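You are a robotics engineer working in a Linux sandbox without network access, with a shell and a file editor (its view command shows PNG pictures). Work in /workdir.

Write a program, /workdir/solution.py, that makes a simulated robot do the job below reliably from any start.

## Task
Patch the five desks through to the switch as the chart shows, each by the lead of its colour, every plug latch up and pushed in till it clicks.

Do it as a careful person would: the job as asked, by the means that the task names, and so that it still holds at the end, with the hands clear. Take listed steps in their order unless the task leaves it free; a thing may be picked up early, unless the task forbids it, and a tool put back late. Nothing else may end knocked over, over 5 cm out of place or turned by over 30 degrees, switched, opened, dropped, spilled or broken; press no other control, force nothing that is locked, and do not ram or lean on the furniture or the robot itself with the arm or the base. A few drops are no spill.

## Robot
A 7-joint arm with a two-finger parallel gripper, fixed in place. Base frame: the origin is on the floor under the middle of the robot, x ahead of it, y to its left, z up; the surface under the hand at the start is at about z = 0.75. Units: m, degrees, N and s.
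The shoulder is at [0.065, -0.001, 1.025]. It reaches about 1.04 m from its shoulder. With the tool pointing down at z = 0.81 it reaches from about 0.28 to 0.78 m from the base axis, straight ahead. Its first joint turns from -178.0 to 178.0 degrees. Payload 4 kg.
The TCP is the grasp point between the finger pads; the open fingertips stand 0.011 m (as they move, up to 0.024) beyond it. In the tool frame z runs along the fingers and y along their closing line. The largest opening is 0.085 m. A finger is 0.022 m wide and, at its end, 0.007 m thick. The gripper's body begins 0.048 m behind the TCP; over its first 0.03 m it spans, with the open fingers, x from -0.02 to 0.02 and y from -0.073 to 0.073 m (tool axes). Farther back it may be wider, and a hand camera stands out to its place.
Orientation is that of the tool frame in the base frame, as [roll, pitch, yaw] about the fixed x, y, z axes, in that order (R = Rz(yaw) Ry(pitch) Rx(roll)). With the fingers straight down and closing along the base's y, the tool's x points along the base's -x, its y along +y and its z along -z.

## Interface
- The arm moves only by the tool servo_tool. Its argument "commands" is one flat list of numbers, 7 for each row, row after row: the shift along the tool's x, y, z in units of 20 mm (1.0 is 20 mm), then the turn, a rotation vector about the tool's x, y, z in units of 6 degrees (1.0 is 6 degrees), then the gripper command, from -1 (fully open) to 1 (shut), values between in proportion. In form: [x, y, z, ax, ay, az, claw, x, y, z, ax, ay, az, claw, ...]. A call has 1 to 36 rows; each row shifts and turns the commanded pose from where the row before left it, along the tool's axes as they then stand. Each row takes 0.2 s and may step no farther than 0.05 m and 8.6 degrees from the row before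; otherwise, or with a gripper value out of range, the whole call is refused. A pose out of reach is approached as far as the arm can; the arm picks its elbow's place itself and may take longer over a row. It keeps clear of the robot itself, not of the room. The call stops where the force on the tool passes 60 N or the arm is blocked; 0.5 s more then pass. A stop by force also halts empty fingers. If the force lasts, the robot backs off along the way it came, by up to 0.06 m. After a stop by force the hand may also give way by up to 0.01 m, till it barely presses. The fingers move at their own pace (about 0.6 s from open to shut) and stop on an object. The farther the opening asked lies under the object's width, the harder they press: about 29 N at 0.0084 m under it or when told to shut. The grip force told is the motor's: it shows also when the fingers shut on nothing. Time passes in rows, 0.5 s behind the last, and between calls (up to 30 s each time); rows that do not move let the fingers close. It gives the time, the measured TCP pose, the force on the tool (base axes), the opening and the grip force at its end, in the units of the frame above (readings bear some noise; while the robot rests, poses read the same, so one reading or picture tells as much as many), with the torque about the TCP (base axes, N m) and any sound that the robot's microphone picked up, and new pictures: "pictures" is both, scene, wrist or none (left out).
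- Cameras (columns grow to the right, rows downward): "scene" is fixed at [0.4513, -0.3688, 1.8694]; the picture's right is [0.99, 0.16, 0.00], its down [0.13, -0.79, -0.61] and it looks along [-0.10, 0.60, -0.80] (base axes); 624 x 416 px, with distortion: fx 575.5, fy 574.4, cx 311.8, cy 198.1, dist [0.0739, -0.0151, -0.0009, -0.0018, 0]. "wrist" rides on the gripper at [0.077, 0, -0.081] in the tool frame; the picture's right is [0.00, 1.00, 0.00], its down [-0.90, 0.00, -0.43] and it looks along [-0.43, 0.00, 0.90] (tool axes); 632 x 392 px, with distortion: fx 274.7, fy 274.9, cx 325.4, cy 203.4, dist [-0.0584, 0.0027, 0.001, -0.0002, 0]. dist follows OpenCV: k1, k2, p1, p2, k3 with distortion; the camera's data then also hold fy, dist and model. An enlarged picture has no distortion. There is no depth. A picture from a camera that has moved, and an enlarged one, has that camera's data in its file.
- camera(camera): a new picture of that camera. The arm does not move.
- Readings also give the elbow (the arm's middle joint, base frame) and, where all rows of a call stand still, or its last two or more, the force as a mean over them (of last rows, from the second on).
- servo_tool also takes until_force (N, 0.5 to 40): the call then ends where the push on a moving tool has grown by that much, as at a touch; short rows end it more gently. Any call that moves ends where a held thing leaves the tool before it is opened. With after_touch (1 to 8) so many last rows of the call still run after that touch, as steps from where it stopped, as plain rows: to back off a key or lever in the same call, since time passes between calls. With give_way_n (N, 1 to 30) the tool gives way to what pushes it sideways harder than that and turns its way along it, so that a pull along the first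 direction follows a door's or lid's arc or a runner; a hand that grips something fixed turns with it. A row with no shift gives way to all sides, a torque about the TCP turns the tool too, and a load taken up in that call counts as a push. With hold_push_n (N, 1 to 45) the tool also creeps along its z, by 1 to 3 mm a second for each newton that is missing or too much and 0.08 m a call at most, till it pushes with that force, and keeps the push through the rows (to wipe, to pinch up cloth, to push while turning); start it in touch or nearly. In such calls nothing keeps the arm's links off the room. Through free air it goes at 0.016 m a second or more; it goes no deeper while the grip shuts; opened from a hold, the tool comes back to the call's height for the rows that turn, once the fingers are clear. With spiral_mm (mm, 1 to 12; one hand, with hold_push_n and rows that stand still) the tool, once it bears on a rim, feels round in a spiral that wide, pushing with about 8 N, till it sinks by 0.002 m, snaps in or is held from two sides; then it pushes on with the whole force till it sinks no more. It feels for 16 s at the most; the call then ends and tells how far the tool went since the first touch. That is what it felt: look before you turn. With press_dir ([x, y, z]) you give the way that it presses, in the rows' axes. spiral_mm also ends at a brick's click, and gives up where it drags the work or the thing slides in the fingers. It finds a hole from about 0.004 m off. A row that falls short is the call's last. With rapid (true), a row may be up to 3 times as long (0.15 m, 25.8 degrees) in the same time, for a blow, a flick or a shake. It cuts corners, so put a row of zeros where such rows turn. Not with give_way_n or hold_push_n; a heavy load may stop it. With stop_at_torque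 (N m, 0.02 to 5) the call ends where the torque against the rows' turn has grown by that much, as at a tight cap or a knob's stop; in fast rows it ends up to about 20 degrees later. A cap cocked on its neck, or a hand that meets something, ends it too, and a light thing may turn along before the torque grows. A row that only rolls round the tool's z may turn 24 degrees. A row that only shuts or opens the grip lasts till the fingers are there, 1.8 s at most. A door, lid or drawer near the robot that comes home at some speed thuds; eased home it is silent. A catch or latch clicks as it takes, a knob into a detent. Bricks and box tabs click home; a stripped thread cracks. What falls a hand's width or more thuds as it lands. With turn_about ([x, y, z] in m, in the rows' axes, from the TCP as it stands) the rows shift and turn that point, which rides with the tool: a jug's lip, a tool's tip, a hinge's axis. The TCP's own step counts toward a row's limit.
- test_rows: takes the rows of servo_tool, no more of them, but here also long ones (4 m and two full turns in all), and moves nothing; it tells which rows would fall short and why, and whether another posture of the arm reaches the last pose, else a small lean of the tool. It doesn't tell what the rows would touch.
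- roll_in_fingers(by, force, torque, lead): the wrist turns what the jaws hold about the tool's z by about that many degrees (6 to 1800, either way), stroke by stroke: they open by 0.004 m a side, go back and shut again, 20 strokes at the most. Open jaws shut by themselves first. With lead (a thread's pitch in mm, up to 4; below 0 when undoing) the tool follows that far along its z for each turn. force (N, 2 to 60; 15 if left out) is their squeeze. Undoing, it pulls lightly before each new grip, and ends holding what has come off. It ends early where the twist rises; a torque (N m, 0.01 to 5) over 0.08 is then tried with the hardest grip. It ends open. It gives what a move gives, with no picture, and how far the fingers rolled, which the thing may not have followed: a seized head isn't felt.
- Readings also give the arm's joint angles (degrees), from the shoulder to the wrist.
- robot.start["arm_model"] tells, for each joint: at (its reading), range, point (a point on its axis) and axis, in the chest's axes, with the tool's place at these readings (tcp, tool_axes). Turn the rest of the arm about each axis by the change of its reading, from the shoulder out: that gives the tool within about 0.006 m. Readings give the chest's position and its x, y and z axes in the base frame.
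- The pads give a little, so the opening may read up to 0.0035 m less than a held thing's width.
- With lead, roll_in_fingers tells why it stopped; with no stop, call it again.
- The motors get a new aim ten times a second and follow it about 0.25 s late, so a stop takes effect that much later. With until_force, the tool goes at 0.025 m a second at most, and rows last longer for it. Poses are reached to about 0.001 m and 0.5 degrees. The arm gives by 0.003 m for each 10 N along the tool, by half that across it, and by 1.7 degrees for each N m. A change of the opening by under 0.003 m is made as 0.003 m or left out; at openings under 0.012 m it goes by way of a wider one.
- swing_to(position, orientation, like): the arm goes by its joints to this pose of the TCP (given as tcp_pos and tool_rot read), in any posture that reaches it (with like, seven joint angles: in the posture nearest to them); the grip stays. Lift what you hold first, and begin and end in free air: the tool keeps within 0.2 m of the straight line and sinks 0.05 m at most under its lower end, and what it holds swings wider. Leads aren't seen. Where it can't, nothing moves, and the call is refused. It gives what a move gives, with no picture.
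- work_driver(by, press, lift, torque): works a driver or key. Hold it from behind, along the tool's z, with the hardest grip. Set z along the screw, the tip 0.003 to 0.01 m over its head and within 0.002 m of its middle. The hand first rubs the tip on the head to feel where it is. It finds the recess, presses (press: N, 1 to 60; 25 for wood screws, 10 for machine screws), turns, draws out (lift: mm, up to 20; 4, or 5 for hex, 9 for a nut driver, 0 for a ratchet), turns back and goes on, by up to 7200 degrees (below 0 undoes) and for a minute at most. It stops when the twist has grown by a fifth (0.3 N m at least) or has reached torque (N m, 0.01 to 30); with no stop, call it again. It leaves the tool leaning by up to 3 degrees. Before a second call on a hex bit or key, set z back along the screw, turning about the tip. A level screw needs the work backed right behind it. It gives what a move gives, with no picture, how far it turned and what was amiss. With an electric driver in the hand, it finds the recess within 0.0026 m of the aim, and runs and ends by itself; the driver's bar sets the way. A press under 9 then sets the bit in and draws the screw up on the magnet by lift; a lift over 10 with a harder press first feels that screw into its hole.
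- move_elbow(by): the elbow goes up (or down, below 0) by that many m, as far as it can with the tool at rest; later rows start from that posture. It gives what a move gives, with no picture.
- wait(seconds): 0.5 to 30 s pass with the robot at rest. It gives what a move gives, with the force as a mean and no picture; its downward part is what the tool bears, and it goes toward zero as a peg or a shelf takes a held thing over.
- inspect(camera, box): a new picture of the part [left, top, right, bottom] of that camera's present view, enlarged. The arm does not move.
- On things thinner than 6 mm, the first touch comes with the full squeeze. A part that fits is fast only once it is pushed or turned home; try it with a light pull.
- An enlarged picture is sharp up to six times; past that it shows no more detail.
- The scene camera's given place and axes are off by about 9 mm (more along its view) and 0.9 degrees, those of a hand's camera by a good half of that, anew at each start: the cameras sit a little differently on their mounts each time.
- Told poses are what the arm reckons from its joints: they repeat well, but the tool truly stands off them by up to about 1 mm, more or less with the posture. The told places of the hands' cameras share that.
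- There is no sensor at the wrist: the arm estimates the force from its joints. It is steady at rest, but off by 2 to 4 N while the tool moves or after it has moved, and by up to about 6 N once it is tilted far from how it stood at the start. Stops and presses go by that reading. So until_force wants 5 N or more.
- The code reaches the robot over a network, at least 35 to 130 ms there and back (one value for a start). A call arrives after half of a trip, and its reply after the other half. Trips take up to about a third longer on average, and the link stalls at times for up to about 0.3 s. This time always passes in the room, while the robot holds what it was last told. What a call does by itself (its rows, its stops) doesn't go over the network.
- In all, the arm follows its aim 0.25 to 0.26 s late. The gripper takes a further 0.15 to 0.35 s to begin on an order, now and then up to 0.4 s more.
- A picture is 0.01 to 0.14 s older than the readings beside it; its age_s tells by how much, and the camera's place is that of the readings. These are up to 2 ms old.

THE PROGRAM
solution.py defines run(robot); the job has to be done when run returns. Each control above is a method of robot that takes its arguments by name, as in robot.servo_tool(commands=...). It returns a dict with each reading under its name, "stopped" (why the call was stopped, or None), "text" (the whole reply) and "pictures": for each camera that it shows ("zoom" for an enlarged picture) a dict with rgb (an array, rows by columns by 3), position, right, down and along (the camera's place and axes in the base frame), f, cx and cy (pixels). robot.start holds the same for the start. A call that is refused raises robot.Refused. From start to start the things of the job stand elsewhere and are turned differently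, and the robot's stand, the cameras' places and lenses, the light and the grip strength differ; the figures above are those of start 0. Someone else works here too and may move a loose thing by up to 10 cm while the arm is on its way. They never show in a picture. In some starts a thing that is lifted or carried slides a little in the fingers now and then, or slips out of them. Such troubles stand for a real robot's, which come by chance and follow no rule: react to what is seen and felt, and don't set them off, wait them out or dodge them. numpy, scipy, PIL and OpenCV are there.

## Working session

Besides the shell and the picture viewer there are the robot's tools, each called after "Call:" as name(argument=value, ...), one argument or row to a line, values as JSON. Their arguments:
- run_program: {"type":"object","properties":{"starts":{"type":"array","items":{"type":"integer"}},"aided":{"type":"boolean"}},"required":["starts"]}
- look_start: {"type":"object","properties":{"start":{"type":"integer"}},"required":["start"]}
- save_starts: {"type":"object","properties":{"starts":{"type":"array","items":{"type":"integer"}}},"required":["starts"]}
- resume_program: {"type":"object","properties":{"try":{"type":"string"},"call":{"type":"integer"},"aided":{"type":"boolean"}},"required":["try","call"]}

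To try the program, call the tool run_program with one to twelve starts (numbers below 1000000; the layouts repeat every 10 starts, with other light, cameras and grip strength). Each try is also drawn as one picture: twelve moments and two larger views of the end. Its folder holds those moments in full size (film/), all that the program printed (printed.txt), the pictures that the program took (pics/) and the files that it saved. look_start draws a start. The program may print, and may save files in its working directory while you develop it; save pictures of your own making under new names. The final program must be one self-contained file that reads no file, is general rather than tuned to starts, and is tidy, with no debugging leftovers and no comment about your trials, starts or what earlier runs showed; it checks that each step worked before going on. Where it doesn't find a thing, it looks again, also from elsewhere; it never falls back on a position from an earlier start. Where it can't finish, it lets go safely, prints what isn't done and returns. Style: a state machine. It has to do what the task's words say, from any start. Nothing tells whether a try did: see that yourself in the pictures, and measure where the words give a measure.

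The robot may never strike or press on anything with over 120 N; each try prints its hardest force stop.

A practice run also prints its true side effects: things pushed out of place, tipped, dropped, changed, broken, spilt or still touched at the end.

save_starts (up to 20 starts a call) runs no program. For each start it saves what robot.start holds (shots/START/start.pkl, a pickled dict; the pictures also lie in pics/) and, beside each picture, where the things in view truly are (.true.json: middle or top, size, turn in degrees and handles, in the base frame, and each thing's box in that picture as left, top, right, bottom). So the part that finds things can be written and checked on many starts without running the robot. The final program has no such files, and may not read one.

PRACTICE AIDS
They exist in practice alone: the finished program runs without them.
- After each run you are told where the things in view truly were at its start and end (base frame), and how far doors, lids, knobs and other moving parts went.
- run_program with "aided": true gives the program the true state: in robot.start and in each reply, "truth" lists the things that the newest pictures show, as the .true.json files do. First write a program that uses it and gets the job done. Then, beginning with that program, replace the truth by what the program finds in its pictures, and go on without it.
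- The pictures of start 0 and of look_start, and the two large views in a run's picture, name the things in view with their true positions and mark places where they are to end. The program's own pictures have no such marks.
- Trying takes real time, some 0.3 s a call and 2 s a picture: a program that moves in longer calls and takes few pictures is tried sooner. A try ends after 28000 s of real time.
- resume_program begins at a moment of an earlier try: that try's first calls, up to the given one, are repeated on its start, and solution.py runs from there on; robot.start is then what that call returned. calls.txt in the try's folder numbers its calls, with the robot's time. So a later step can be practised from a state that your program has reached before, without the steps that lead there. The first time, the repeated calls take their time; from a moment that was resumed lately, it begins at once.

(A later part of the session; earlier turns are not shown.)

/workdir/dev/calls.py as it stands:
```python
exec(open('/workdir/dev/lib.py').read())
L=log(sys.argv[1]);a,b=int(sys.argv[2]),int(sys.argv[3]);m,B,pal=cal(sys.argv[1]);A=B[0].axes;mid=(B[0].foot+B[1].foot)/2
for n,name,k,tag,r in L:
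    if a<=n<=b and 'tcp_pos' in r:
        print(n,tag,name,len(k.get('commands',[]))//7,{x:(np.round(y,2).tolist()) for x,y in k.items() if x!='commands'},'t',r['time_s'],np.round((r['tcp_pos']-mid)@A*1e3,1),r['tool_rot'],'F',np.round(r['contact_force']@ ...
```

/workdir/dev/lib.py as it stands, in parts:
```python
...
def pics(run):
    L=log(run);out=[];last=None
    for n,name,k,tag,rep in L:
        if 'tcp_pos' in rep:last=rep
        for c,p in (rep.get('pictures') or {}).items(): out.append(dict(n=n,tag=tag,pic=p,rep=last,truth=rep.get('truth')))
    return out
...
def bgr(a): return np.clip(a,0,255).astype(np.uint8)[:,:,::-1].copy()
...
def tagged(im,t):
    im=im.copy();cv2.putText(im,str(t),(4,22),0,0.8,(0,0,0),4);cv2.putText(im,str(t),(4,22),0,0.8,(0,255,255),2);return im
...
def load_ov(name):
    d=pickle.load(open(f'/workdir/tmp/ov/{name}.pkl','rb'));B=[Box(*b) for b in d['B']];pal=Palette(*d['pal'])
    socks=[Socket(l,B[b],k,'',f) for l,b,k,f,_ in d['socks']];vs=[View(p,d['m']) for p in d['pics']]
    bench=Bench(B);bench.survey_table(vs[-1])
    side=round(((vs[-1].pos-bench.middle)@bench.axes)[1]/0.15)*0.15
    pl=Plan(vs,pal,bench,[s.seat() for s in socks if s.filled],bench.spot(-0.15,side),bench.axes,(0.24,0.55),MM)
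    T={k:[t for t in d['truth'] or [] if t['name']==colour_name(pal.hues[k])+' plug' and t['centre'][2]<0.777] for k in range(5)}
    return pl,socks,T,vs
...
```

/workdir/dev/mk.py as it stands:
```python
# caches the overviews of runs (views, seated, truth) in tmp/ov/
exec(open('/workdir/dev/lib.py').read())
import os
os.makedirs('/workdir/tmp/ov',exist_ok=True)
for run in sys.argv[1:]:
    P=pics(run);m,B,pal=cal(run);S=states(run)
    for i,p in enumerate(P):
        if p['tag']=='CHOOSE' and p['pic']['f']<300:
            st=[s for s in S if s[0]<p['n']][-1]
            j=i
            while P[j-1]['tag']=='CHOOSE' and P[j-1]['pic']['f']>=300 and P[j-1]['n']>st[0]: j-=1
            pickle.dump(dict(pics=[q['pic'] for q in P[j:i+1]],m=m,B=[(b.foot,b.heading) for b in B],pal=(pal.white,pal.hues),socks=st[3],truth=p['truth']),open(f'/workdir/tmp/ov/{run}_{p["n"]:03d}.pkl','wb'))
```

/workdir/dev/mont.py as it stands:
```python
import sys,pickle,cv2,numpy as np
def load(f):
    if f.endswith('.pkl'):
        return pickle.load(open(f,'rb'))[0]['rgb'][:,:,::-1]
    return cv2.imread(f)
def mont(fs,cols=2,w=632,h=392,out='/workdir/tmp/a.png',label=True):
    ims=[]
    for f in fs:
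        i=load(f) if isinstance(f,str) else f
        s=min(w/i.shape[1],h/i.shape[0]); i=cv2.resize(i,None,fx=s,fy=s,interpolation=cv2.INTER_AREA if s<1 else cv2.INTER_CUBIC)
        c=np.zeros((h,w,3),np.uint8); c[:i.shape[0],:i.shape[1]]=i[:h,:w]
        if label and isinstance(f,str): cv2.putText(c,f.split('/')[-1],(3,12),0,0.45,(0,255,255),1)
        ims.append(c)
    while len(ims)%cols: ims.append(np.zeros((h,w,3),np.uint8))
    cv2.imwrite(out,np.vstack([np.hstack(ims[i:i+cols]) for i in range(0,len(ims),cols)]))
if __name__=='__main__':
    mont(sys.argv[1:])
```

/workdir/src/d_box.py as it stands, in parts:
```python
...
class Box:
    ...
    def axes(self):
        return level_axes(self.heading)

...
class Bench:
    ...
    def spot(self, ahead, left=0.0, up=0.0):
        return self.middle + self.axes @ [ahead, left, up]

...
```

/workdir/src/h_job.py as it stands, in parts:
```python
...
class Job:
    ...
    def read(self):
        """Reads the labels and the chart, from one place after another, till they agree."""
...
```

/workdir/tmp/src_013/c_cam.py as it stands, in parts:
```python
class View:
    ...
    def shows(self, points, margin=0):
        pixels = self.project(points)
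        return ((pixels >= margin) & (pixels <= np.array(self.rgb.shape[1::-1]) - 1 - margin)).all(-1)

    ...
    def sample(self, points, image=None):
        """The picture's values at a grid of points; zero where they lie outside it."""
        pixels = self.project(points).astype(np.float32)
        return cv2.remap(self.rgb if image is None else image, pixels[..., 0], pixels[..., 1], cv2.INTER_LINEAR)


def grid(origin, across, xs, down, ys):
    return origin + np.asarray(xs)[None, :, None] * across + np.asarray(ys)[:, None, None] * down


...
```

View /workdir/tmp/a.png

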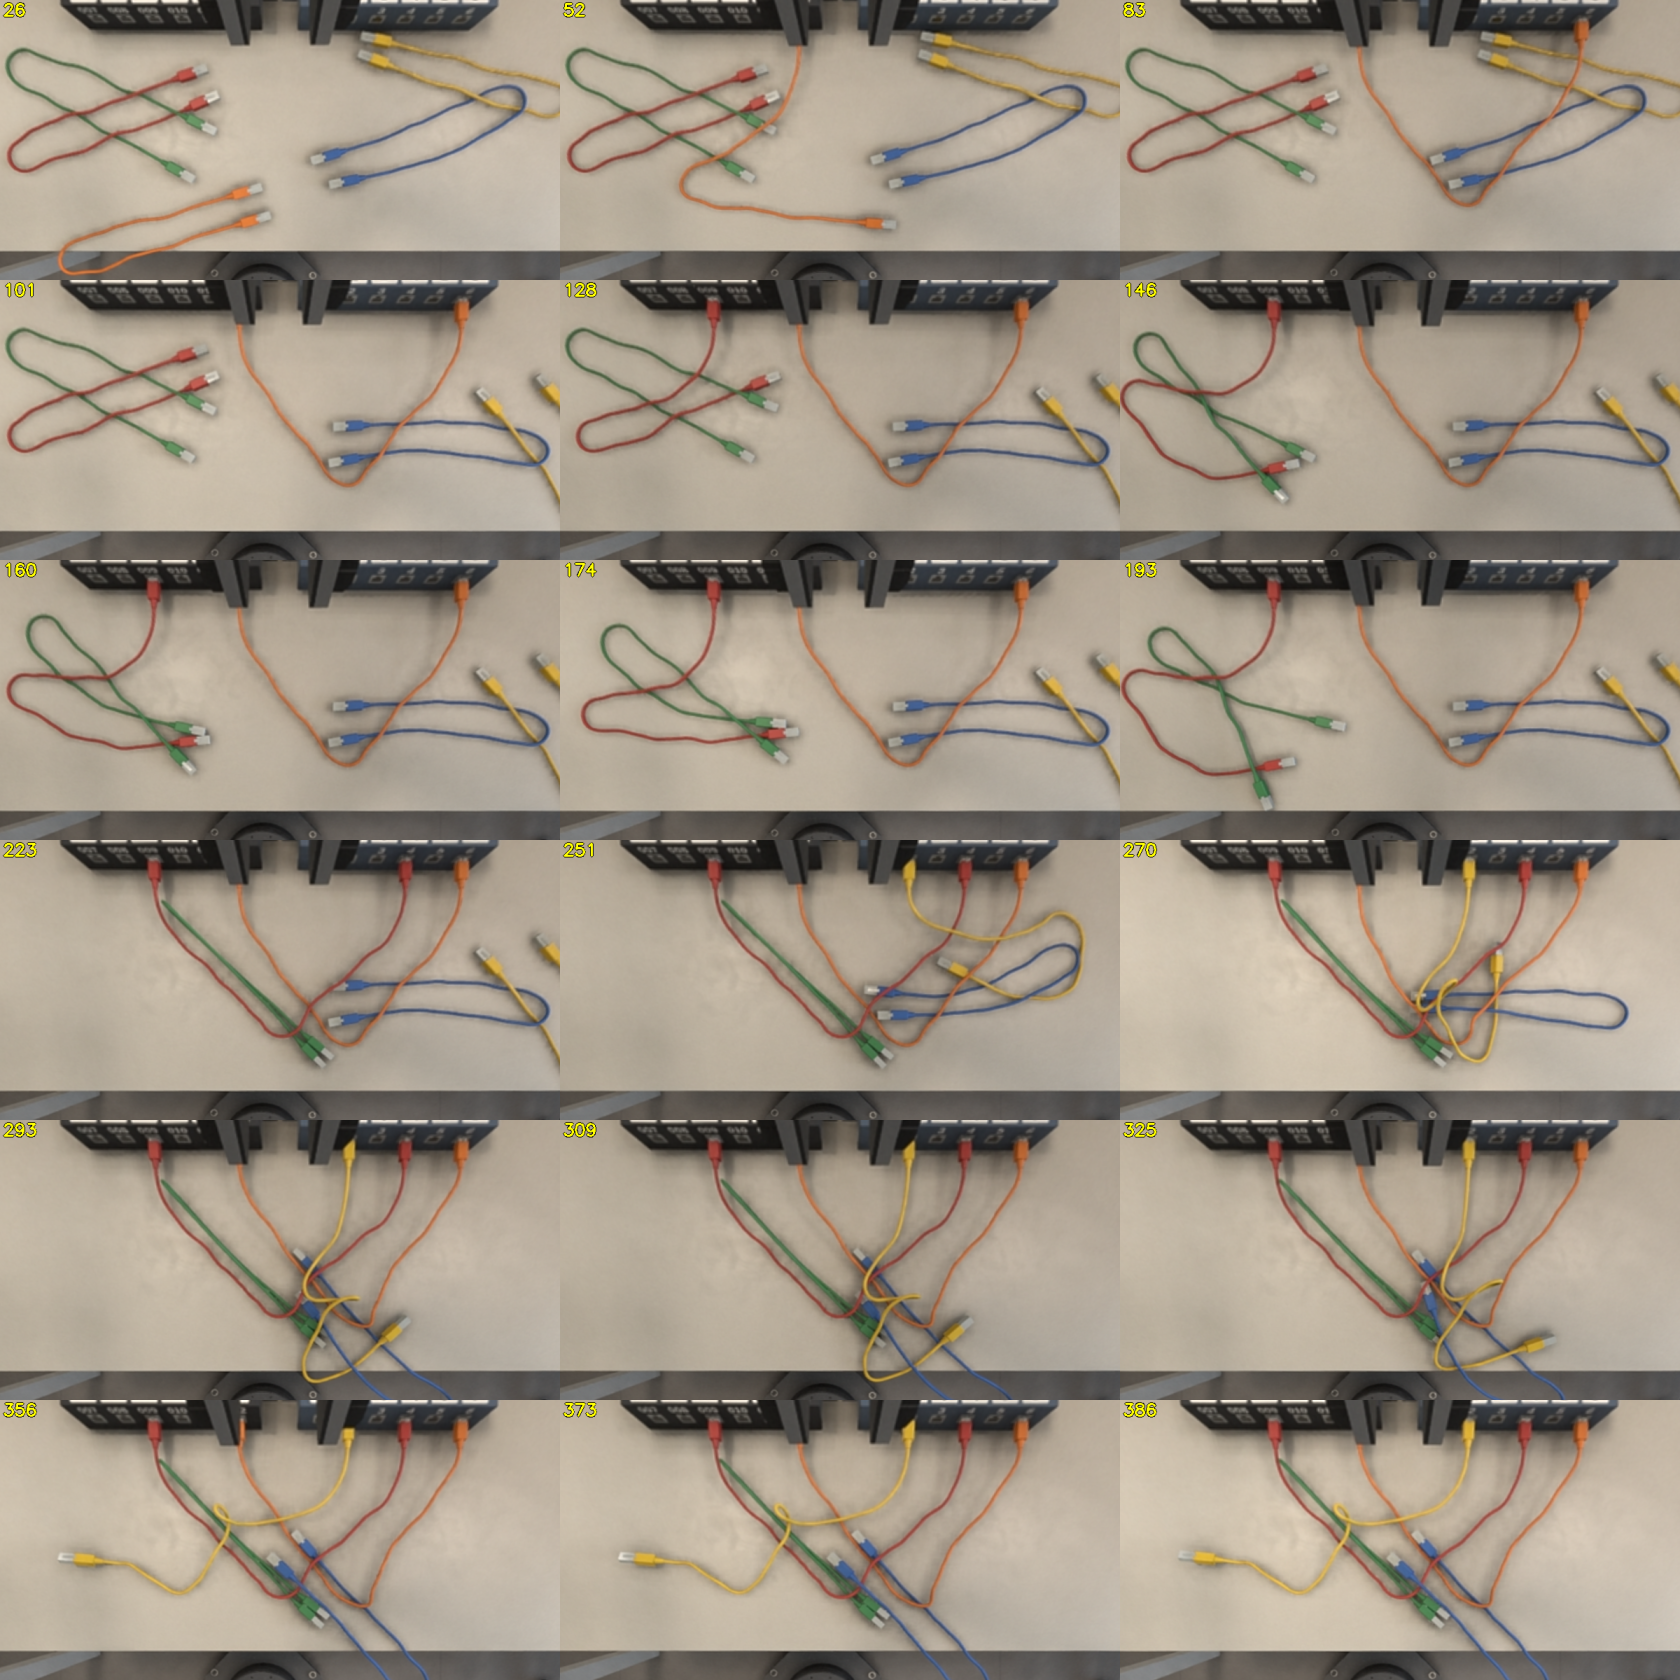

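```bash
cd /workdir && python3 dev/brief.py 015_start1003 015_start1008 | sed 's/\[STOP stopped in row 10: it sank[^]]*\]//' | cut -c1-200 | head -48
```

```text
===== 015_start1003
26 INS ora>012 (0.220,0.333) -15 s0.93 |n0.78 k2.0 G(22 r0 u0) h-1 g14.0 >TURN_O >CHOOSE [SHORT ['row 1']]
47 INS ora>012 (0.187,0.354) 20 s0.93 |n0.41 k-0.1 G(22 r0 u0) ERR[-0.6, 0.5, 1.7] y-88.1 t86 h-1 g12.0 >TURN_O [heard thud [0.0, -1.3, -1.4]] [heard thud, thud [-2.4, 2.9, 8.6]] >CHOOSE
68 INS yel>2 (0.448,0.312) 140 s0.95 |n0.78 k1.8 G(22 r0 u0) h-1 g14.0 |a0.58 p-0.5 x0.1 z-0.4 k0.9 m2  sp8 P17! S0.1k1.8
97 INS yel>007 (0.346,0.320) 140 s0.93 |n0.79 k1.9 G(22 r0 u0) h-1 g14.0 |a0.57 p-0.4 x0.1 z-0.5 k0.8 m9 P17! S0.3k1.9(s0.67)
126 TOW ora>012 (0.185,0.219) -42 s0.00 tow None
130 TOW ora>012 (0.185,0.219) -46 s0.00 tow None
134 TOW ora>6 (0.121,0.280) 142 s0.00 tow None
138 TOW ora>6 (0.121,0.279) 143 s0.00 tow None
142 TOW ora>012 (0.186,0.218) -46 s0.00 tow None
146 TOW ora>012 (0.188,0.218) -43 s0.00 tow None
150 TOW ora>6 (0.120,0.280) 141 s0.00 tow None
154 TOW ora>6 (0.120,0.279) 140 s0.00 tow None
158 INS red>009 (0.272,0.555) -80 s0.92 |n0.78 k1.8 None >TOW tow [ -4.1 298.4 24.5] 28 [-189.2 508.5 24.5] 44 h-0 g3.9
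176 INS blu>1 (0.298,0.294) 170 s0.92 |n0.78 k2.2 G(22 r0 u0) h-1 g14.0 |a0.69 p-0.7 x0.0 z-0.6 k1.0 m11 P17! S0.3k1.9 [SHORT ['row 1']]
204 INS blu>008 (0.243,0.270) 170 s0.91 |n0.78 k1.9 G(22 r0 u0) h-1 g14.0 >TURN_O >CHOOSE
224 INS blu>008 (0.193,0.351) 110 s0.90 |n0.78 k1.8 G(22 r0 u0) h4 g14.0 |a0.79 p2.3 x0.4 z0.5 k0.9 m7 P17! S0.1k1.9
254 INS gre>010 (0.290,0.415) -45 s0.94 |n0.78 k2.0 G(22 r0 u0) h-1 g14.0 |a0.63 p-0.3 x0.3 z-0.2 k1.1 m9 P17! S-0.0k2.2
280 INS gre>3 (0.258,0.388) -40 s0.93 |n0.77 k1.9 G(22 r0 u0) h-1 g14.0 |a0.68 p-0.4 x0.3 z-0.2 k1.4 m8 P17! S0.1k1.9
309 INS red>009 (0.052,0.663) -35 s0.88 |n0.77 k1.9 G(22 r0 u0) h-1 g14.0 |a0.64 p-0.3 x0.2 z-0.3 k0.9 m8 P17! S-0.1k1.9
335 INS red>4 (0.150,0.622) 45 s0.91 |n0.78 k1.9 G(22 r0 u0) h-1 g14.0 |a0.50 p-0.4 x0.2 z-0.3 k0.9 m6 P17 P24! S-0.3k1.9
365 TOW ora>012 (0.182,0.220) -47 s0.00 tow None
369 TOW ora>012 (0.182,0.220) -45 s0.00 tow None
373 TOW ora>6 (0.122,0.277) 143 s0.00 tow None
377 TOW ora>6 (0.120,0.279) 145 s0.00 tow None
381 TOW ora>012 (0.185,0.218) -47 s0.00 tow None
385 TOW ora>012 (0.186,0.219) -44 s0.00 tow None
389 TOW ora>6 (0.119,0.280) 142 s0.00 tow None
393 TOW ora>6 (0.120,0.279) 145 s0.00 tow None
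397 TOW ora>012 (0.182,0.221) -41 s0.00 tow None
401 TOW ora>012 (0.181,0.222) -41 s0.00 tow None
405 TOW ora>6 (0.118,0.279) 144 s0.00 tow None
409 TOW ora>6 (0.118,0.280) 144 s0.00 tow None
413 TOW ora>012 (0.186,0.218) -48 s0.00 tow None
417 TOW ora>012 (0.186,0.218) -46 s0.00 tow None
421 TOW ora>6 (0.119,0.280) 145 s0.00 tow None
425 TOW ora>6 (0.119,0.280) 144 s0.00 tow None
429 TOW ora>012 (0.186,0.218) -44 s0.00 tow None
433 TOW ora>012 (0.185,0.218) -46 s0.00 tow None
437 TOW ora>6 (0.119,0.281) 139 s0.00 tow None
441 TOW ora>6 (0.120,0.278) 141 s0.00 tow None S-0.1k1.9 S0.2k1.9 S0.1k1.9 S0.3k1.8 S-0.1k2.0 S0.2k1.9 S0.2k1.9 S0.3k1.8 [time 796.0 calls 459 rounds 41]
===== 015_start1008
28 INS blu>1 (0.349,0.332) 120 s0.92 |n0.79 k2.0 G(22 r0 u0) h-0 g13.9 >TURN_O >CHOOSE
48 INS blu>1 (0.357,0.361) 50 s0.94 |n0.79 k1.9 G(22 r0 u0) h-0 g13.9 |a0.47 p-6.4 x0.3 z2.2 k1.0 NONOSE ERR[-0.2, -0.9, -2.2] y-0.1 t90 m-0  sp5 P17 P24 P31! S-0.1k2.2
79 INS blu>008 (0.278,0.440) 100 s0.93 |n0.80 k1.8 G(22 r0 u48) h0 g13.9 |a0.64 p0.8 x0.7 z2.2 k0.9 ERR[2.1, -1.1, -2.0] y-0.3 t90 m-3 >ENTER m7 P17 P24! S-0.2k1.7
113 INS ora>012 (0.216,0.403) -45 s0.85 |n0.68 k2.0 cov G(22 r0 u42) h-0 g13.9 |a0.56 p-1.0 x0.1 z-0.7 k0.0 m8 P17! S-1.0k1.9(s0.59)
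140 INS ora>6 (0.214,0.285) -70 s0.94 |n0.78 k2.0 G(22 r0 u0) h-0 g13.9 >TURN_O >CHOOSE
160 INS ora>6 (0.287,0.295) -30 s0.93 |n0.78 k1.9 G(22 r0 u0) h-0 g13.9 |a0.57 p0.2 x0.3 z0.0 k1.3 m6 P17! S-0.5k2.1(s0.66)
```

```bash
cd /workdir && python3 dev/mk.py 015_start40 015_start41 015_start42 015_start43 015_start44 015_start45 015_start46 015_start47 015_start48 015_start49 015_start1003 015_start1008 && cat > dev/t4.py <<'E'
exec(open('/workdir/dev/lib.py').read())
import os
ims=[]
for r,l0 in [('015_start41',0.44),('015_start41',-0.02),('015_start42',0.44),('015_start42',-0.1),('015_start44',0.44),('015_start46',0.46),('015_start48',0.46),('015_start1008',0.46),('015_start45',0.44)]:
    name=sorted(os.path.basename(f)[:-4] for f in glob.glob(f'/workdir/tmp/ov/{r}_*.pkl'))[0]
    pl,socks,T,vs=load_ov(name);b=pl.bench
    g=grid(b.spot(0,0,0.005),-b.axes[:,1],np.arange(-l0,-l0+0.38,0.0007),-b.axes[:,0],np.arange(0.0,0.28,0.0007));im=np.zeros(g.shape,np.float32)
    for v in vs[::-1]:
        ok=v.shows(g);im[ok]=v.sample(g)[ok]
    ims.append(tagged(bgr(im*200/np.median(im)),name[9:]))
mont(ims,3,543,400)
E
python3 dev/t4.py
```

```text
(no output)
```

View /workdir/tmp/a.png

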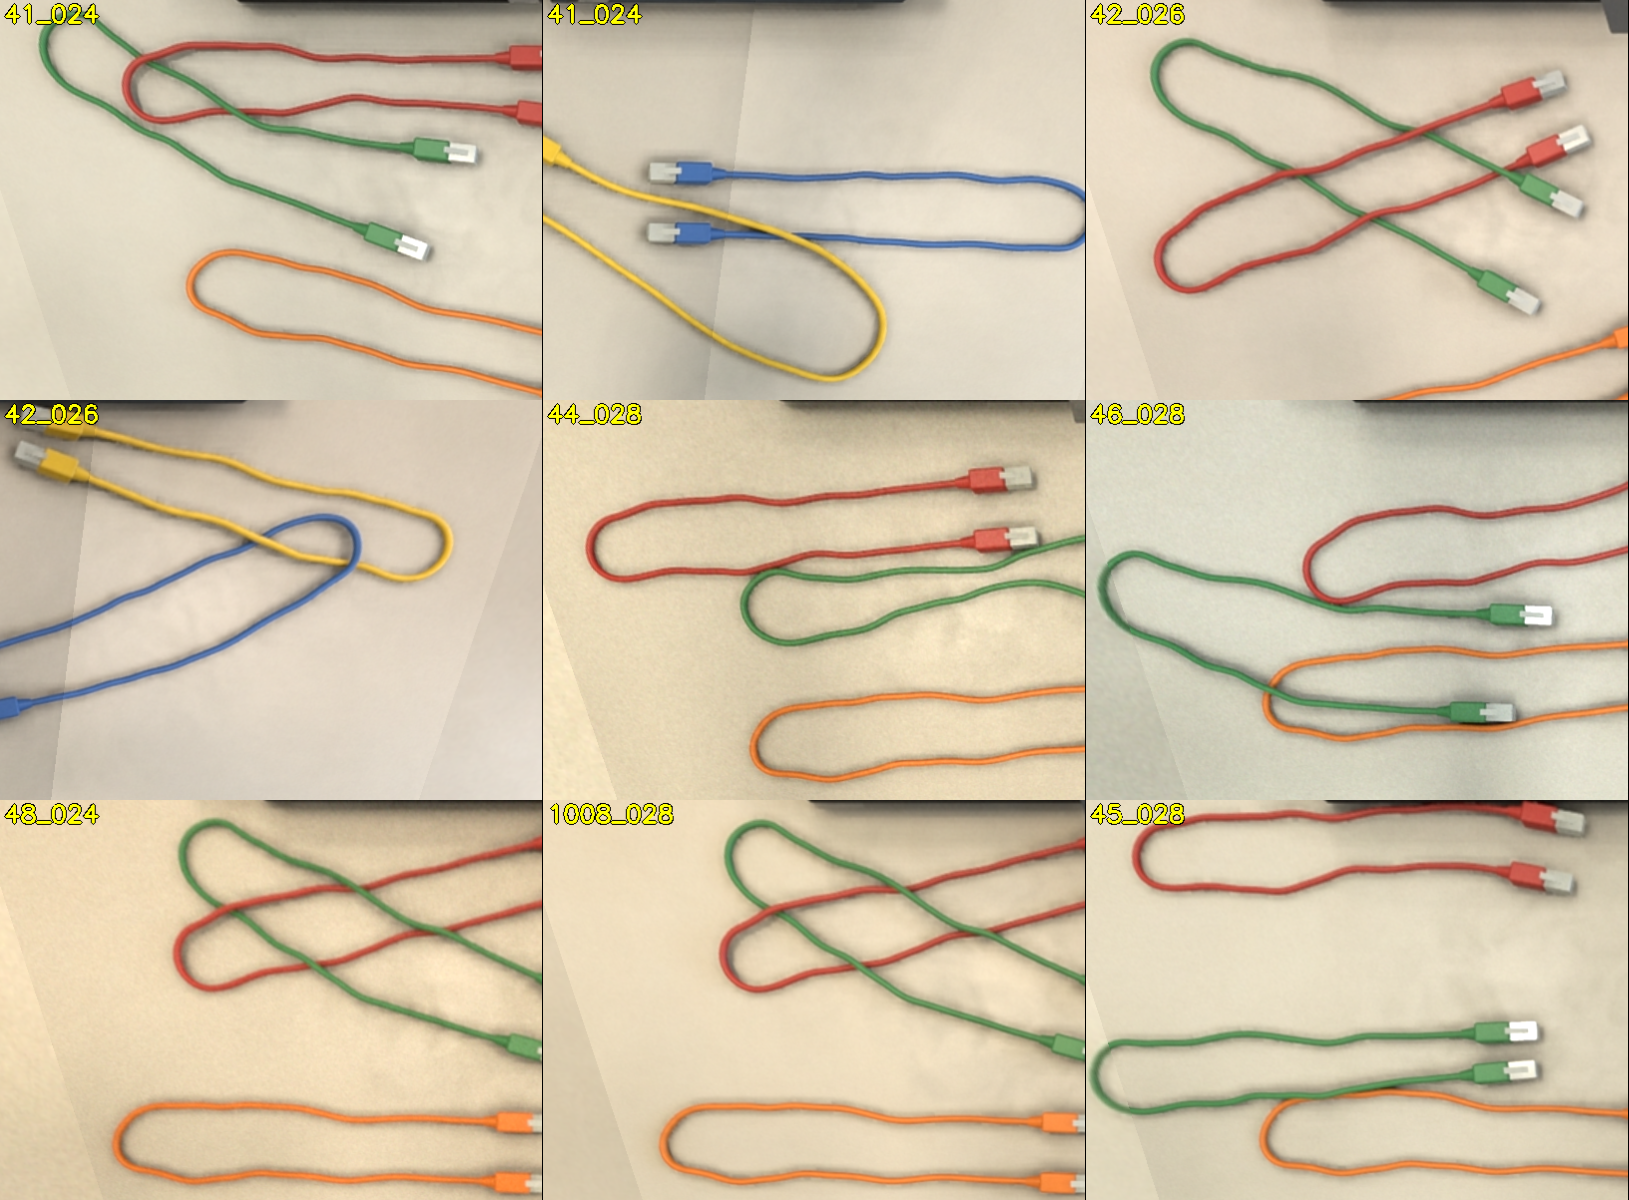

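```bash
cd /workdir && python3 dev/calls.py 015_start41 255 264 | cut -c1-250; echo; python3 dev/calls.py 015_start42 276 288 | cut -c1-250; python3 dev/brief.py 015_start4[0345] | sed 's/\[STOP stopped in row 10: it sank[^]]*\]//; s/([0-9.,-]*) //; s/G(22 r-\?0 u0) //; s/ |n0\.[0-9]* k/ k/;s/ p-\?[0-2]\.[0-9] x-\?0\.[0-9] z-\?0\.[0-9]//' | cut -c1-170
```

```text
255 GRIP servo_tool 1 {} t 515.7 [-168.5  -91.    25.5] [-180.0, 4.1, -79.9] F [-0.1 -1.3 -0.5] T [0.19, 0.06, -0.17] gap 0.0139 35.0 q [2.3, 63.0, -62.0, 94.2, -119.7, -59.4, 18.1]  
256 GRIP servo_tool 5 {} t 517.2 [-195.2 -127.8   30.8] [179.9, 4.1, -79.9] F [ 0.1 -0.8  0.3] T [0.22, 0.19, -0.05] gap 0.0139 34.4 q [-4.1, 61.4, -62.7, 98.0, -119.9, -58.5, 21.2]  
257 CARRY servo_tool 6 {'until_force': 15} t 520.9 [-194.5 -128.3   99.6] [179.9, 4.1, -79.8] F [-0.4 -0.7 -1.8] T [0.24, -0.04, -0.11] gap 0.0139 34.4 q [-5.8, 55.8, -67.8, 94.8, -126.8, -65.3, 25.5]  
258 CARRY servo_tool 10 {'until_force': 15} t 525.8 [-189.3 -128.6  193.5] [-179.3, 5.1, -79.6] F [ 5.5 -0.7 -8.2] T [0.34, -0.05, 0.02] gap 0.0139 35.1 q [-7.9, 49.7, -74.7, 87.5, -133.8, -75.3, 30.7]  stopped in row 6: the force on the tool changed
259 SET_DOWN servo_tool 9 {'until_force': 15} t 532.9 [-226.9 -190.7   92.2] [-179.4, 5.7, -79.6] F [ 8.9  9.5 -2.7] T [0.22, 0.04, -0.15] gap 0.0139 34.9 q [-16.8, 56.5, -69.4, 98.5, -125.6, -62.9, 32.6]  
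260 SET_DOWN servo_tool 2 {} t 533.9 [-226.9 -190.9   92.2] [-179.3, 5.7, -79.6] F [ 9.   9.1 -2.9] T [0.22, 0.05, -0.14] gap 0.0139 35.4 q [-16.8, 56.5, -69.4, 98.5, -125.6, -62.9, 32.7]  
261 SET_DOWN servo_tool 23 {'until_force': 6.0} t 538.3 [-226.3 -191.5   27.1] [-179.3, 5.7, -79.8] F [ 1.2  2.5 -1.4] T [0.24, -0.12, -0.19] gap 0.0139 35.3 q [-14.8, 61.9, -64.0, 101.1, -118.5, -56.5, 28.4]  stopped in row 19: the force on the tool
262 LET_GO servo_tool 1 {} t 539.4 [-226.1 -191.1   26.8] [-179.4, 5.6, -79.8] F [ 2.4  2.4 -1.7] T [0.19, -0.02, -0.2] gap 0.0216 0.1 q [-14.6, 61.9, -63.9, 100.9, -118.5, -56.6, 28.3]  
263 CHOOSE servo_tool 4 {} t 540.8 [-223.2 -187.8  128.3] [-179.0, 6.4, -79.6] F [11.5  7.6 -5.8] T [0.67, -0.1, -0.22] gap 0.0216 0.1 q [-17.6, 53.7, -72.1, 96.3, -129.2, -66.1, 34.7]  
264 CHOOSE servo_tool 10 {} t 543.3 [-164.5    0.3  352.5] [179.3, -5.1, -134.7] F [-0.  -1.6 -0.9] T [0.09, 0.2, -0.03] gap 0.0221 0.1 q [24.9, 40.6, -57.3, 52.1, -148.8, -105.3, -22.9]  

276 GRIP servo_tool 14 {'until_force': 7} t 561.8 [-140.3 -137.8   24. ] [-179.8, -0.1, -136.3] F [-2.1  0.1  3. ] T [0.14, 0.07, 0.32] gap 0.0218 0.1 q [11.5, 48.7, -24.9, 92.3, -153.1, -45.0, -4.6]  stopped in row 13: the force on the tool changed 
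277 GRIP servo_tool 2 {'until_force': 10} t 562.8 [-139.9 -137.9   25. ] [-179.7, 0.0, -136.3] F [-1.6  0.1  1.4] T [0.12, 0.0, 0.22] gap 0.0218 0.0 q [11.6, 48.6, -24.9, 92.3, -153.1, -45.1, -4.6]  
278 GRIP servo_tool 1 {} t 564.0 [-139.9 -137.9   25. ] [-179.7, 0.0, -136.8] F [-1.6 -0.1  1.2] T [0.11, 0.07, 0.21] gap 0.0178 35.7 q [11.6, 48.6, -24.8, 92.3, -153.2, -45.1, -5.0]  
279 GRIP servo_tool 1 {} t 565.3 [-139.9 -137.9   25. ] [-179.7, 0.0, -136.8] F [-1.5 -0.1  1.2] T [0.12, 0.08, 0.21] gap 0.0215 0.2 q [11.6, 48.6, -24.8, 92.3, -153.2, -45.1, -5.0]  
280 GRIP servo_tool 2 {} t 566.3 [-139.9 -138.1   29.5] [-179.7, 0.0, -136.8] F [-0.8 -0.5  1. ] T [0.22, 0.16, 0.18] gap 0.0215 0.0 q [11.5, 48.2, -25.1, 92.2, -153.4, -45.6, -4.9]  
281 GRIP servo_tool 1 {} t 567.5 [-139.9 -138.1   29.5] [-179.7, 0.0, -136.8] F [-0.9 -0.6  1. ] T [0.24, 0.15, 0.18] gap 0.0141 35.5 q [11.5, 48.2, -25.1, 92.2, -153.4, -45.6, -4.9]  
282 GRIP servo_tool 5 {} t 569.1 [-185.  -136.6   35.7] [-179.8, -0.1, -136.7] F [-1.1  0.5  0.7] T [0.27, -0.06, 0.11] gap 0.0141 36.2 q [8.3, 43.9, -25.6, 101.1, -152.7, -41.3, -5.3]  
283 CARRY servo_tool 6 {'until_force': 15} t 572.7 [-183.8 -136.9   99.8] [-180.0, -0.1, -136.7] F [-0.9 -0.1 -1. ] T [0.29, -0.17, 0.0] gap 0.0141 35.8 q [5.5, 38.2, -30.1, 97.7, -156.3, -50.7, -2.3]  
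284 CARRY servo_tool 10 {'until_force': 15} t 578.2 [-177.2 -136.8  210.5] [179.6, 1.5, -136.6] F [ 5.9  0.2 -6.9] T [0.43, -0.38, 0.23] gap 0.0141 35.9 q [2.4, 29.7, -34.2, 88.8, -162.9, -65.5, 3.6]  stopped in row 7: the force on the tool changed b
285 SET_DOWN servo_tool 10 {'until_force': 15} t 585.9 [-262.3 -150.5   90.4] [179.3, 0.6, -166.5] F [-1.4 -0.6  0.6] T [0.26, -0.01, 0.3] gap 0.0141 35.3 q [-1.1, 31.6, -27.4, 112.1, -159.2, -40.5, -25.3]  
286 SET_DOWN servo_tool 2 {} t 587.0 [-262.3 -150.5   90.4] [179.3, 0.6, -166.5] F [-1.4 -0.6  0.6] T [0.26, -0.01, 0.3] gap 0.0141 36.0 q [-1.1, 31.6, -27.4, 112.1, -159.2, -40.5, -25.2]  
287 SET_DOWN servo_tool 23 {'until_force': 6.0} t 591.2 [-261.6 -150.8   29.6] [179.3, 0.5, -166.5] F [-1.6 -0.9  2.4] T [0.25, 0.02, 0.07] gap 0.0141 35.7 q [2.7, 38.6, -22.6, 114.8, -153.6, -31.0, -30.1]  stopped in row 18: the force on the tool ch
288 LET_GO servo_tool 1 {} t 592.7 [-261.9 -151.    28.6] [179.3, 0.5, -166.5] F [-0.4 -0.3  0.8] T [0.21, 0.14, 0.05] gap 0.0218 0.0 q [2.7, 38.7, -22.5, 114.8, -153.5, -30.8, -30.2]  
===== 015_start4[0345]Traceback (most recent call last):
  File "/workdir/dev/brief.py", line 4, in <module>
    for l in open(f'/workdir/runs/{r}/notes.txt'):
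             ~~~~^^^^^^^^^^^^^^^^^^^^^^^^^^^^^^^^
FileNotFoundError: [Errno 2] No such file or directory: '/workdir/runs/015_start4[0345]/notes.txt'
```

```bash
cd /workdir && cat > dev/t5.py <<'E'
exec(open('/workdir/dev/lib.py').read())
ims=[]
for a in sys.argv[1:]:
    r,n=a.split(':');P=pics(r);p=[p for p in P if p['n']>=int(n)][0];im=p['pic']['rgb'].astype(float)
    ims.append(tagged(bgr(im*min(2,170/np.median(im))),f"{r[9:]}:{p['n']}"))
mont(ims,3,520,322)
E
python3 dev/t5.py 015_start41:249 015_start42:271 015_start41:222 015_start41:136 015_start42:252 015_start42:129; cat > dev/b.sh <<'E'
#!/bin/bash
cd /workdir; python3 dev/brief.py "$@" | sed 's/\[STOP stopped in row [0-9]*: it sank[^]]*\]//g; s/([0-9.,-]*) //; s/G(22 r-\?0 u0) //; s/ |n0\.[0-9]* k/ k/;s/ p-\?[0-2]\.[0-9] x-\?0\.[0-9] z-\?0\.[0-9]//; s/ 24\.5\]/]/g; s/ g1[34]\.[0-9]//; s/\( S-\?[0-9.]*k[0-9.]*\((s[0-9.]*)\)\?\)\{3,\}/ CHECKS/' | cut -c1-${W:-170}
E
chmod +x dev/b.sh; dev/b.sh 015_start4{0,6,7,8}
```

```text
===== 015_start40
28 INS red>009 -40 s0.95 k1.9 G(19 r-0 u0) h-0 |a0.52 k0.8 m1  sp7 P17 P24! S-0.3k1.9
58 INS ora>012 -20 s0.93 k2.1 h-0 |a0.45 k1.1 m6 P17 P24! S-0.1k1.9
85 INS ora>6 -25 s0.93 k2.1 h-0 |a0.44 p-3.1 x0.1 z0.5 k1.0 m7 P17! S0.1k1.9(s0.63)
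114 INS red>4 -20 s0.93 k2.0 h-0 |a0.51 k0.8 m1  sp14 P17! S0.0k1.9(s0.63)
145 INS gre>010 -20 s0.94 k2.1 G(22 r0 u36) h-0 |a0.73 p0.7 x0.8 z1.5 k0.8 m-2 >ENTER m6 P17 P24! S-0.4k2.1
176 INS gre>3 10 s0.95 k1.8 cov G(19 r0 u0) h-0 |a0.77 p-7.1 x-0.0 z-1.0 k1.2 m1  sp13 P17! S-0.1k2.1
209 INS yel>2 150 s0.96 k2.2 None >TOW tow [ -34.8 -308.3] 30 [-171.5 -575.3] -17 h-0 g4.1
227 INS yel>2 130 s0.95 k1.9 h12 >CHOOSE
238 TOW yel>2 130 s0.92 tow [ -58.9 -348.3] 6 [ -68.6 -407.5] -4 h-0 g3.2
254 INS yel>2 120 s0.89 k1.9 h-0 |a0.47 k1.1 m8 P17! S-0.3k2.1
281 INS yel>007 130 s0.90 k2.2 cov G(19 r0 u36) h-0 g8.4 >CHOOSE
295 INS yel>007 140 s0.80 k-3.2 cov G(22 r0 u30) h-0 |a0.55 p2.7 x1.2 z4.6 k1.1 ERR[3.7, 0.8, -4.0] y0.1 t90 m-5 >ENTER m7 P17 P24! S-0.7k1.7
330 INS blu>1 125 s0.82 k-1.3 cov h5 |a0.60 p6.5 x0.8 z2.1 k0.9 m-0  sp6 P17 P24! S-0.2k1.9
360 INS blu>008 125 s0.90 k1.6 h-0 |a0.66 k0.8 m7 P17! CHECKS [time 826.6 calls 406 rounds 15]
===== 015_start46
 [SHORT ["row 2 (row 2: the arm would meet the robot's body; short by 0.013 m and 6.0 degree]
28 INS yel>2 130 s0.89 k1.9 None >TOW tow [ -58.1 -342.1] 28 [-167. -600.] -9 h-0 g4.1
46 INS gre>010 -45 s0.89 k2.0 h12 >CHOOSE
57 TOW gre>010 -50 s0.91 tow [-149.8 214.3] 24 [-292.9 406.9] 39 h-0 g3.7 [SHORT ["row 3 (row 3: the arm would meet the robot's body; short by 0.007 m and 0.0 degree] [SH
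75 INS yel>2 110 s0.91 k1.9 h-0 |a0.59 k1.1 m1  sp10 P17! S-0.2k1.9
104 INS yel>007 125 s0.93 k1.9 h-0 |a0.59 p-3.2 x-0.2 z-1.6 k1.0 m6 P17! S-0.4k2.0
133 INS blu>1 145 s0.95 k2.0 h-0 |a0.59 p-3.0 x-0.1 z-0.5 k1.3 m8 P17! S-0.4k1.9
159 INS blu>008 150 s0.93 k1.9 h-0 |a0.69 k1.1 m6 P17! S-0.0k1.9
188 INS gre>010 -15 s0.92 k1.8 ERR[-0.3, -1.2, 4.8] y0.1 t92 h4 |a0.68 p-4.6 x0.7 z2.1 k0.9 ERR[-1.4, -0.9, 3.3] y0.0 t92 m7 P17 P24 P31! S-0.0k2.0
216 TOW gre>3 -95 s0.94 tow [-161.4 243.5] 14 [-254.4 348.2] 34 h-0 g3.0
232 INS gre>3 -70 s0.91 k2.2 ERR[-0.9, -0.4, 4.7] y0.6 t92 h4 |a0.81 p-3.0 x0.7 z3.1 k1.0 ERR[-1.0, -0.7, 2.1] y0.0 t91 m7 P17 P24 P31! S-0.1k1.9
264 INS ora>012 -35 s0.95 k1.8 h-1 |a0.51 k0.8 m6 P17! S0.1k1.9
290 INS ora>6 -5 s0.95 k2.3 cov None >TOW tow [-205.5 66.3] 18 [-298.5 220.4] -6 h-0 g3.7
308 INS ora>6 -25 s0.95 k2.7 ERR[-1.8, -1.1, 13.4] y0.4 t94 h11 >CHOOSE
319 TOW ora>6 -25 s0.95 tow [-152.3 60.] 10 [-212.7 139.7] 13 h-0 g3.3
335 INS ora>6 -50 s0.95 k1.9 cov h-0 |a0.58 k1.1 m4 P17 P24 P31! S0.0k1.9
368 INS red>009 -15 s0.89 k2.0 cov None >TOW tow [-66.9 96.8] 20 [-236.7 202.5] 31 h-0 g4.1
386 INS red>009 -5 s0.87 k1.8 None >TOW tow [-134. 190.5] 16 [-281.9 251.5] 31 h-0 g4.1 [SHORT ['row 1']]
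404 INS red>009 20 s0.88 k1.9 None >TOW tow [-299.7 305.8] 8 [-301.2 385.7] -15 h-0 g4.1 [SHORT ['row 1']]
422 INS red>009 0 s0.92 k2.0 G(22 r0 u30) h-0 |a0.65 p-2.8 x0.6 z1.2 k1.1 m-1  sp12 P17! S0.0k1.9
452 INS red>4 5 s0.94 k2.1 cov G(22 r0 u12) h-0 |a0.52 p2.4 x1.2 z5.3 k1.1 ERR[4.7, -1.0, -5.1] y0.3 t90 m-6 >ENTER m7 P17! CHECKS [time 980.4 calls 502 rounds 21]
===== 015_start47
 [SHORT ['row 11 (row 11: joint 4 at its end (1 is at the shoulder); short by 0.004 m and 4.] [SHORT ['row 12 (row 12: joint 4 at its end (1 is at the shoulder); short by
28 INS yel>2 150 s0.94 k2.1 None >TOW tow [ -2.1 -305.4] 28 [-271.7 -380.8] -55 h0 g4.3
46 INS red>009 -65 s0.92 k2.0 None >TOW tow None
53 INS red>4 -65 s0.93 k2.1 h0 |a0.61 k1.0 m2  sp8 P17! S-0.4k2.0
82 INS red>009 15 s0.98 k1.7 None >TOW tow [-36.4 23.6] 12 [-122.9 106.8] -15 h0 g3.5
100 INS red>009 55 s0.95 k1.6 h0 |a0.61 k0.9 m6 P17 P24! S-0.4k1.5
130 INS yel>2 95 s0.90 k2.1 h0 |a0.57 k1.1 m0  sp7 P17! S-0.4k1.9
158 INS ora>012 -50 s0.94 k2.1 h0 |a0.59 p-3.1 x0.0 z-0.5 k0.9 m6 P17 P24! S-0.3k1.8
185 TOW ora>6 -80 s0.93 tow [-295.1 86.6] 10 [-222.4 17.9] -70 h0 g4.1
201 INS ora>6 -30 s0.95 k2.6 ERR[-0.6, 0.9, 17.8] y3.6 t96 h5 |a0.55 p-35.4 x1.2 z15.3 k0.8 NOJACK ERR[-0.2, -0.4, 2.1] y0.3 t96 >SET_DO >CHOOSE
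226 INS ora>6 -20 s0.95 k1.7 h0 |a0.59 k1.0 m8 P17 P24! S-0.1k1.9
256 INS yel>007 65 s0.94 k2.2 G(22 r-8 u0) h-0 |a0.66 k-1.0 m-1  sp5 P17 P24! S-0.8k1.3
287 INS gre>010 -50 s0.81 k2.2 cov None >TOW tow [-142.3 81.8] 18 [-300.6 167.4] 59 h0 g4.1 [STOP stopped in row 7: the arm was blocked; the commanded pose is now the mea
307 INS gre>010 -40 s0.74 [STOP stopped in row 12: the arm was blocked; the commanded pose is now the measured one] k0.0 cov None ERR[1.8, 1.3, 0.3] y0.8 t90 >TOW tow [-1
324 INS gre>010 -40 s0.82 k0.1 cov None >TOW tow [-197.3 188.3] 16 [-298.2 312.4] 18 h0 g4.1
341 INS blu>1 125 s0.87 k1.8 None >TOW tow [-217.6 -153.1] 12 [-196.6 -271.2] 15 h0 g4.1
358 INS blu>1 130 s0.95 k1.9 cov h0 |a0.70 k1.1 m1  sp13 P17! S-0.5k1.9
388 INS blu>008 125 s0.85 k1.9 h5 >SET_DO >CHOOSE [heard thud [-0.2, 0.3, -3.4]]
406 INS blu>008 165 s0.96 k1.7 ERR[-0.1, -1.5, 1.9] y-1.3 t89 h0 |a0.69 k-0.3 m5 P17 P24! S-0.3k1.6
435 INS gre>010 -35 s0.92 k1.9 G(22 r-0 u36) h-0 |a0.69 k0.8 m11 P17! S-0.1k1.8
462 INS gre>3 -35 s0.92 k2.2 h0 |a0.65 p-4.8 x0.0 z-1.4 k1.2 m6 P17! CHECKS >REGRIP >PUSH P17 P24 S-0.5k1.7 S-0.3k2.1 S-0.2k2.0 S-0.0k2.0 S-0.8k1.9 S-0.5k2.2 S-0.3k1.8 S-
===== 015_start48
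24 INS blu>1 120 s0.92 k1.7 h-0 |a0.64 k1.3 m6 P17 P24! S0.2k1.9
51 INS blu>008 130 s0.91 k1.8 h-0 |a0.72 k1.1 m1  sp7 P17 P24! S0.1k1.8
83 INS ora>012 -45 s0.86 k2.0 cov G(22 r0 u42) h-0 |a0.44 k0.3 m3 P17 P24! S-1.2k1.9(s0.58)
111 INS ora>6 -70 s0.95 k2.1 h-1 [SHORT ["row 8 (row 8: the arm would meet the robot's body; short by 0.009 m and 0.0 degree] |a0.43 k1.1 m0  sp7 P17! S-0.5k2.1(s0.65)
142 INS yel>2 155 s0.94 k2.1 None >TOW tow [ -13.3 -302.5] 28 [-280. -387.7] -61 h-0 g4.2
160 INS red>009 -30 s0.75 k0.5 None ERR[5.8, 0.6, -0.3] y-0.2 t90 >TOW tow [-52. 165.5] 26 [-289. 272.4] 48 h-0 g4.2
177 INS yel>2 95 s0.92 k2.8 G(22 r0 u42) h-0 g0.0 >CHOOSE
191 TOW yel>2 100 s0.90 tow [-171.3 -304.] 8 [-171. -384.] 30 h-0 g3.4
207 INS yel>2 100 s0.88 k2.0 h-0 |a0.58 k1.0 m1  sp7 P17 P24! S0.0k2.1
237 INS yel>007 45 s0.97 k1.8 h-0 |a0.58 k0.8 m10 P17! S0.2k1.6
265 INS red>009 -10 s0.94 k2.0 None >TOW tow [-185.5 340.5] 24 [-302.7 550.] 1 h-0 g3.4 [SHORT ["row 23 (row 23: the arm would meet the robot's body; short by 0.007 m and
283 INS gre>010 -30 s0.85 k2.2 None >TOW tow [-197.2 247.6] 10 [-168.4 343.4] -16 h-0 g3.4
300 INS gre>010 -40 s0.90 k1.6 h-0 |a0.63 p5.9 x0.4 z-0.0 k0.9 m7 P17 P24! S0.0k1.7
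328 INS gre>3 -10 s0.95 k2.1 h-0 |a0.56 k1.1 m8 P17! S-0.0k1.9
357 INS red>009 -35 s0.69 ERR[102.3, -43.0, -0.1] y1.0 t90 >CHOOSE
364 INS red>009 -45 s0.93 k2.0 G(22 r0 u42) h-0 |a0.62 p1.1 x0.7 z2.1 k1.1 ERR[2.5, 0.7, -2.2] y-0.2 t90 m-3 >ENTER m6 P17 P24! S-0.3k1.9
395 INS red>4 -55 s0.94 k2.0 h-0 [SHORT ["row 5 (row 5: the arm would meet the robot's body; short by 0.009 m and 0.0 degree] [SHORT ["row 1 (row 1: the arm would meet th
```

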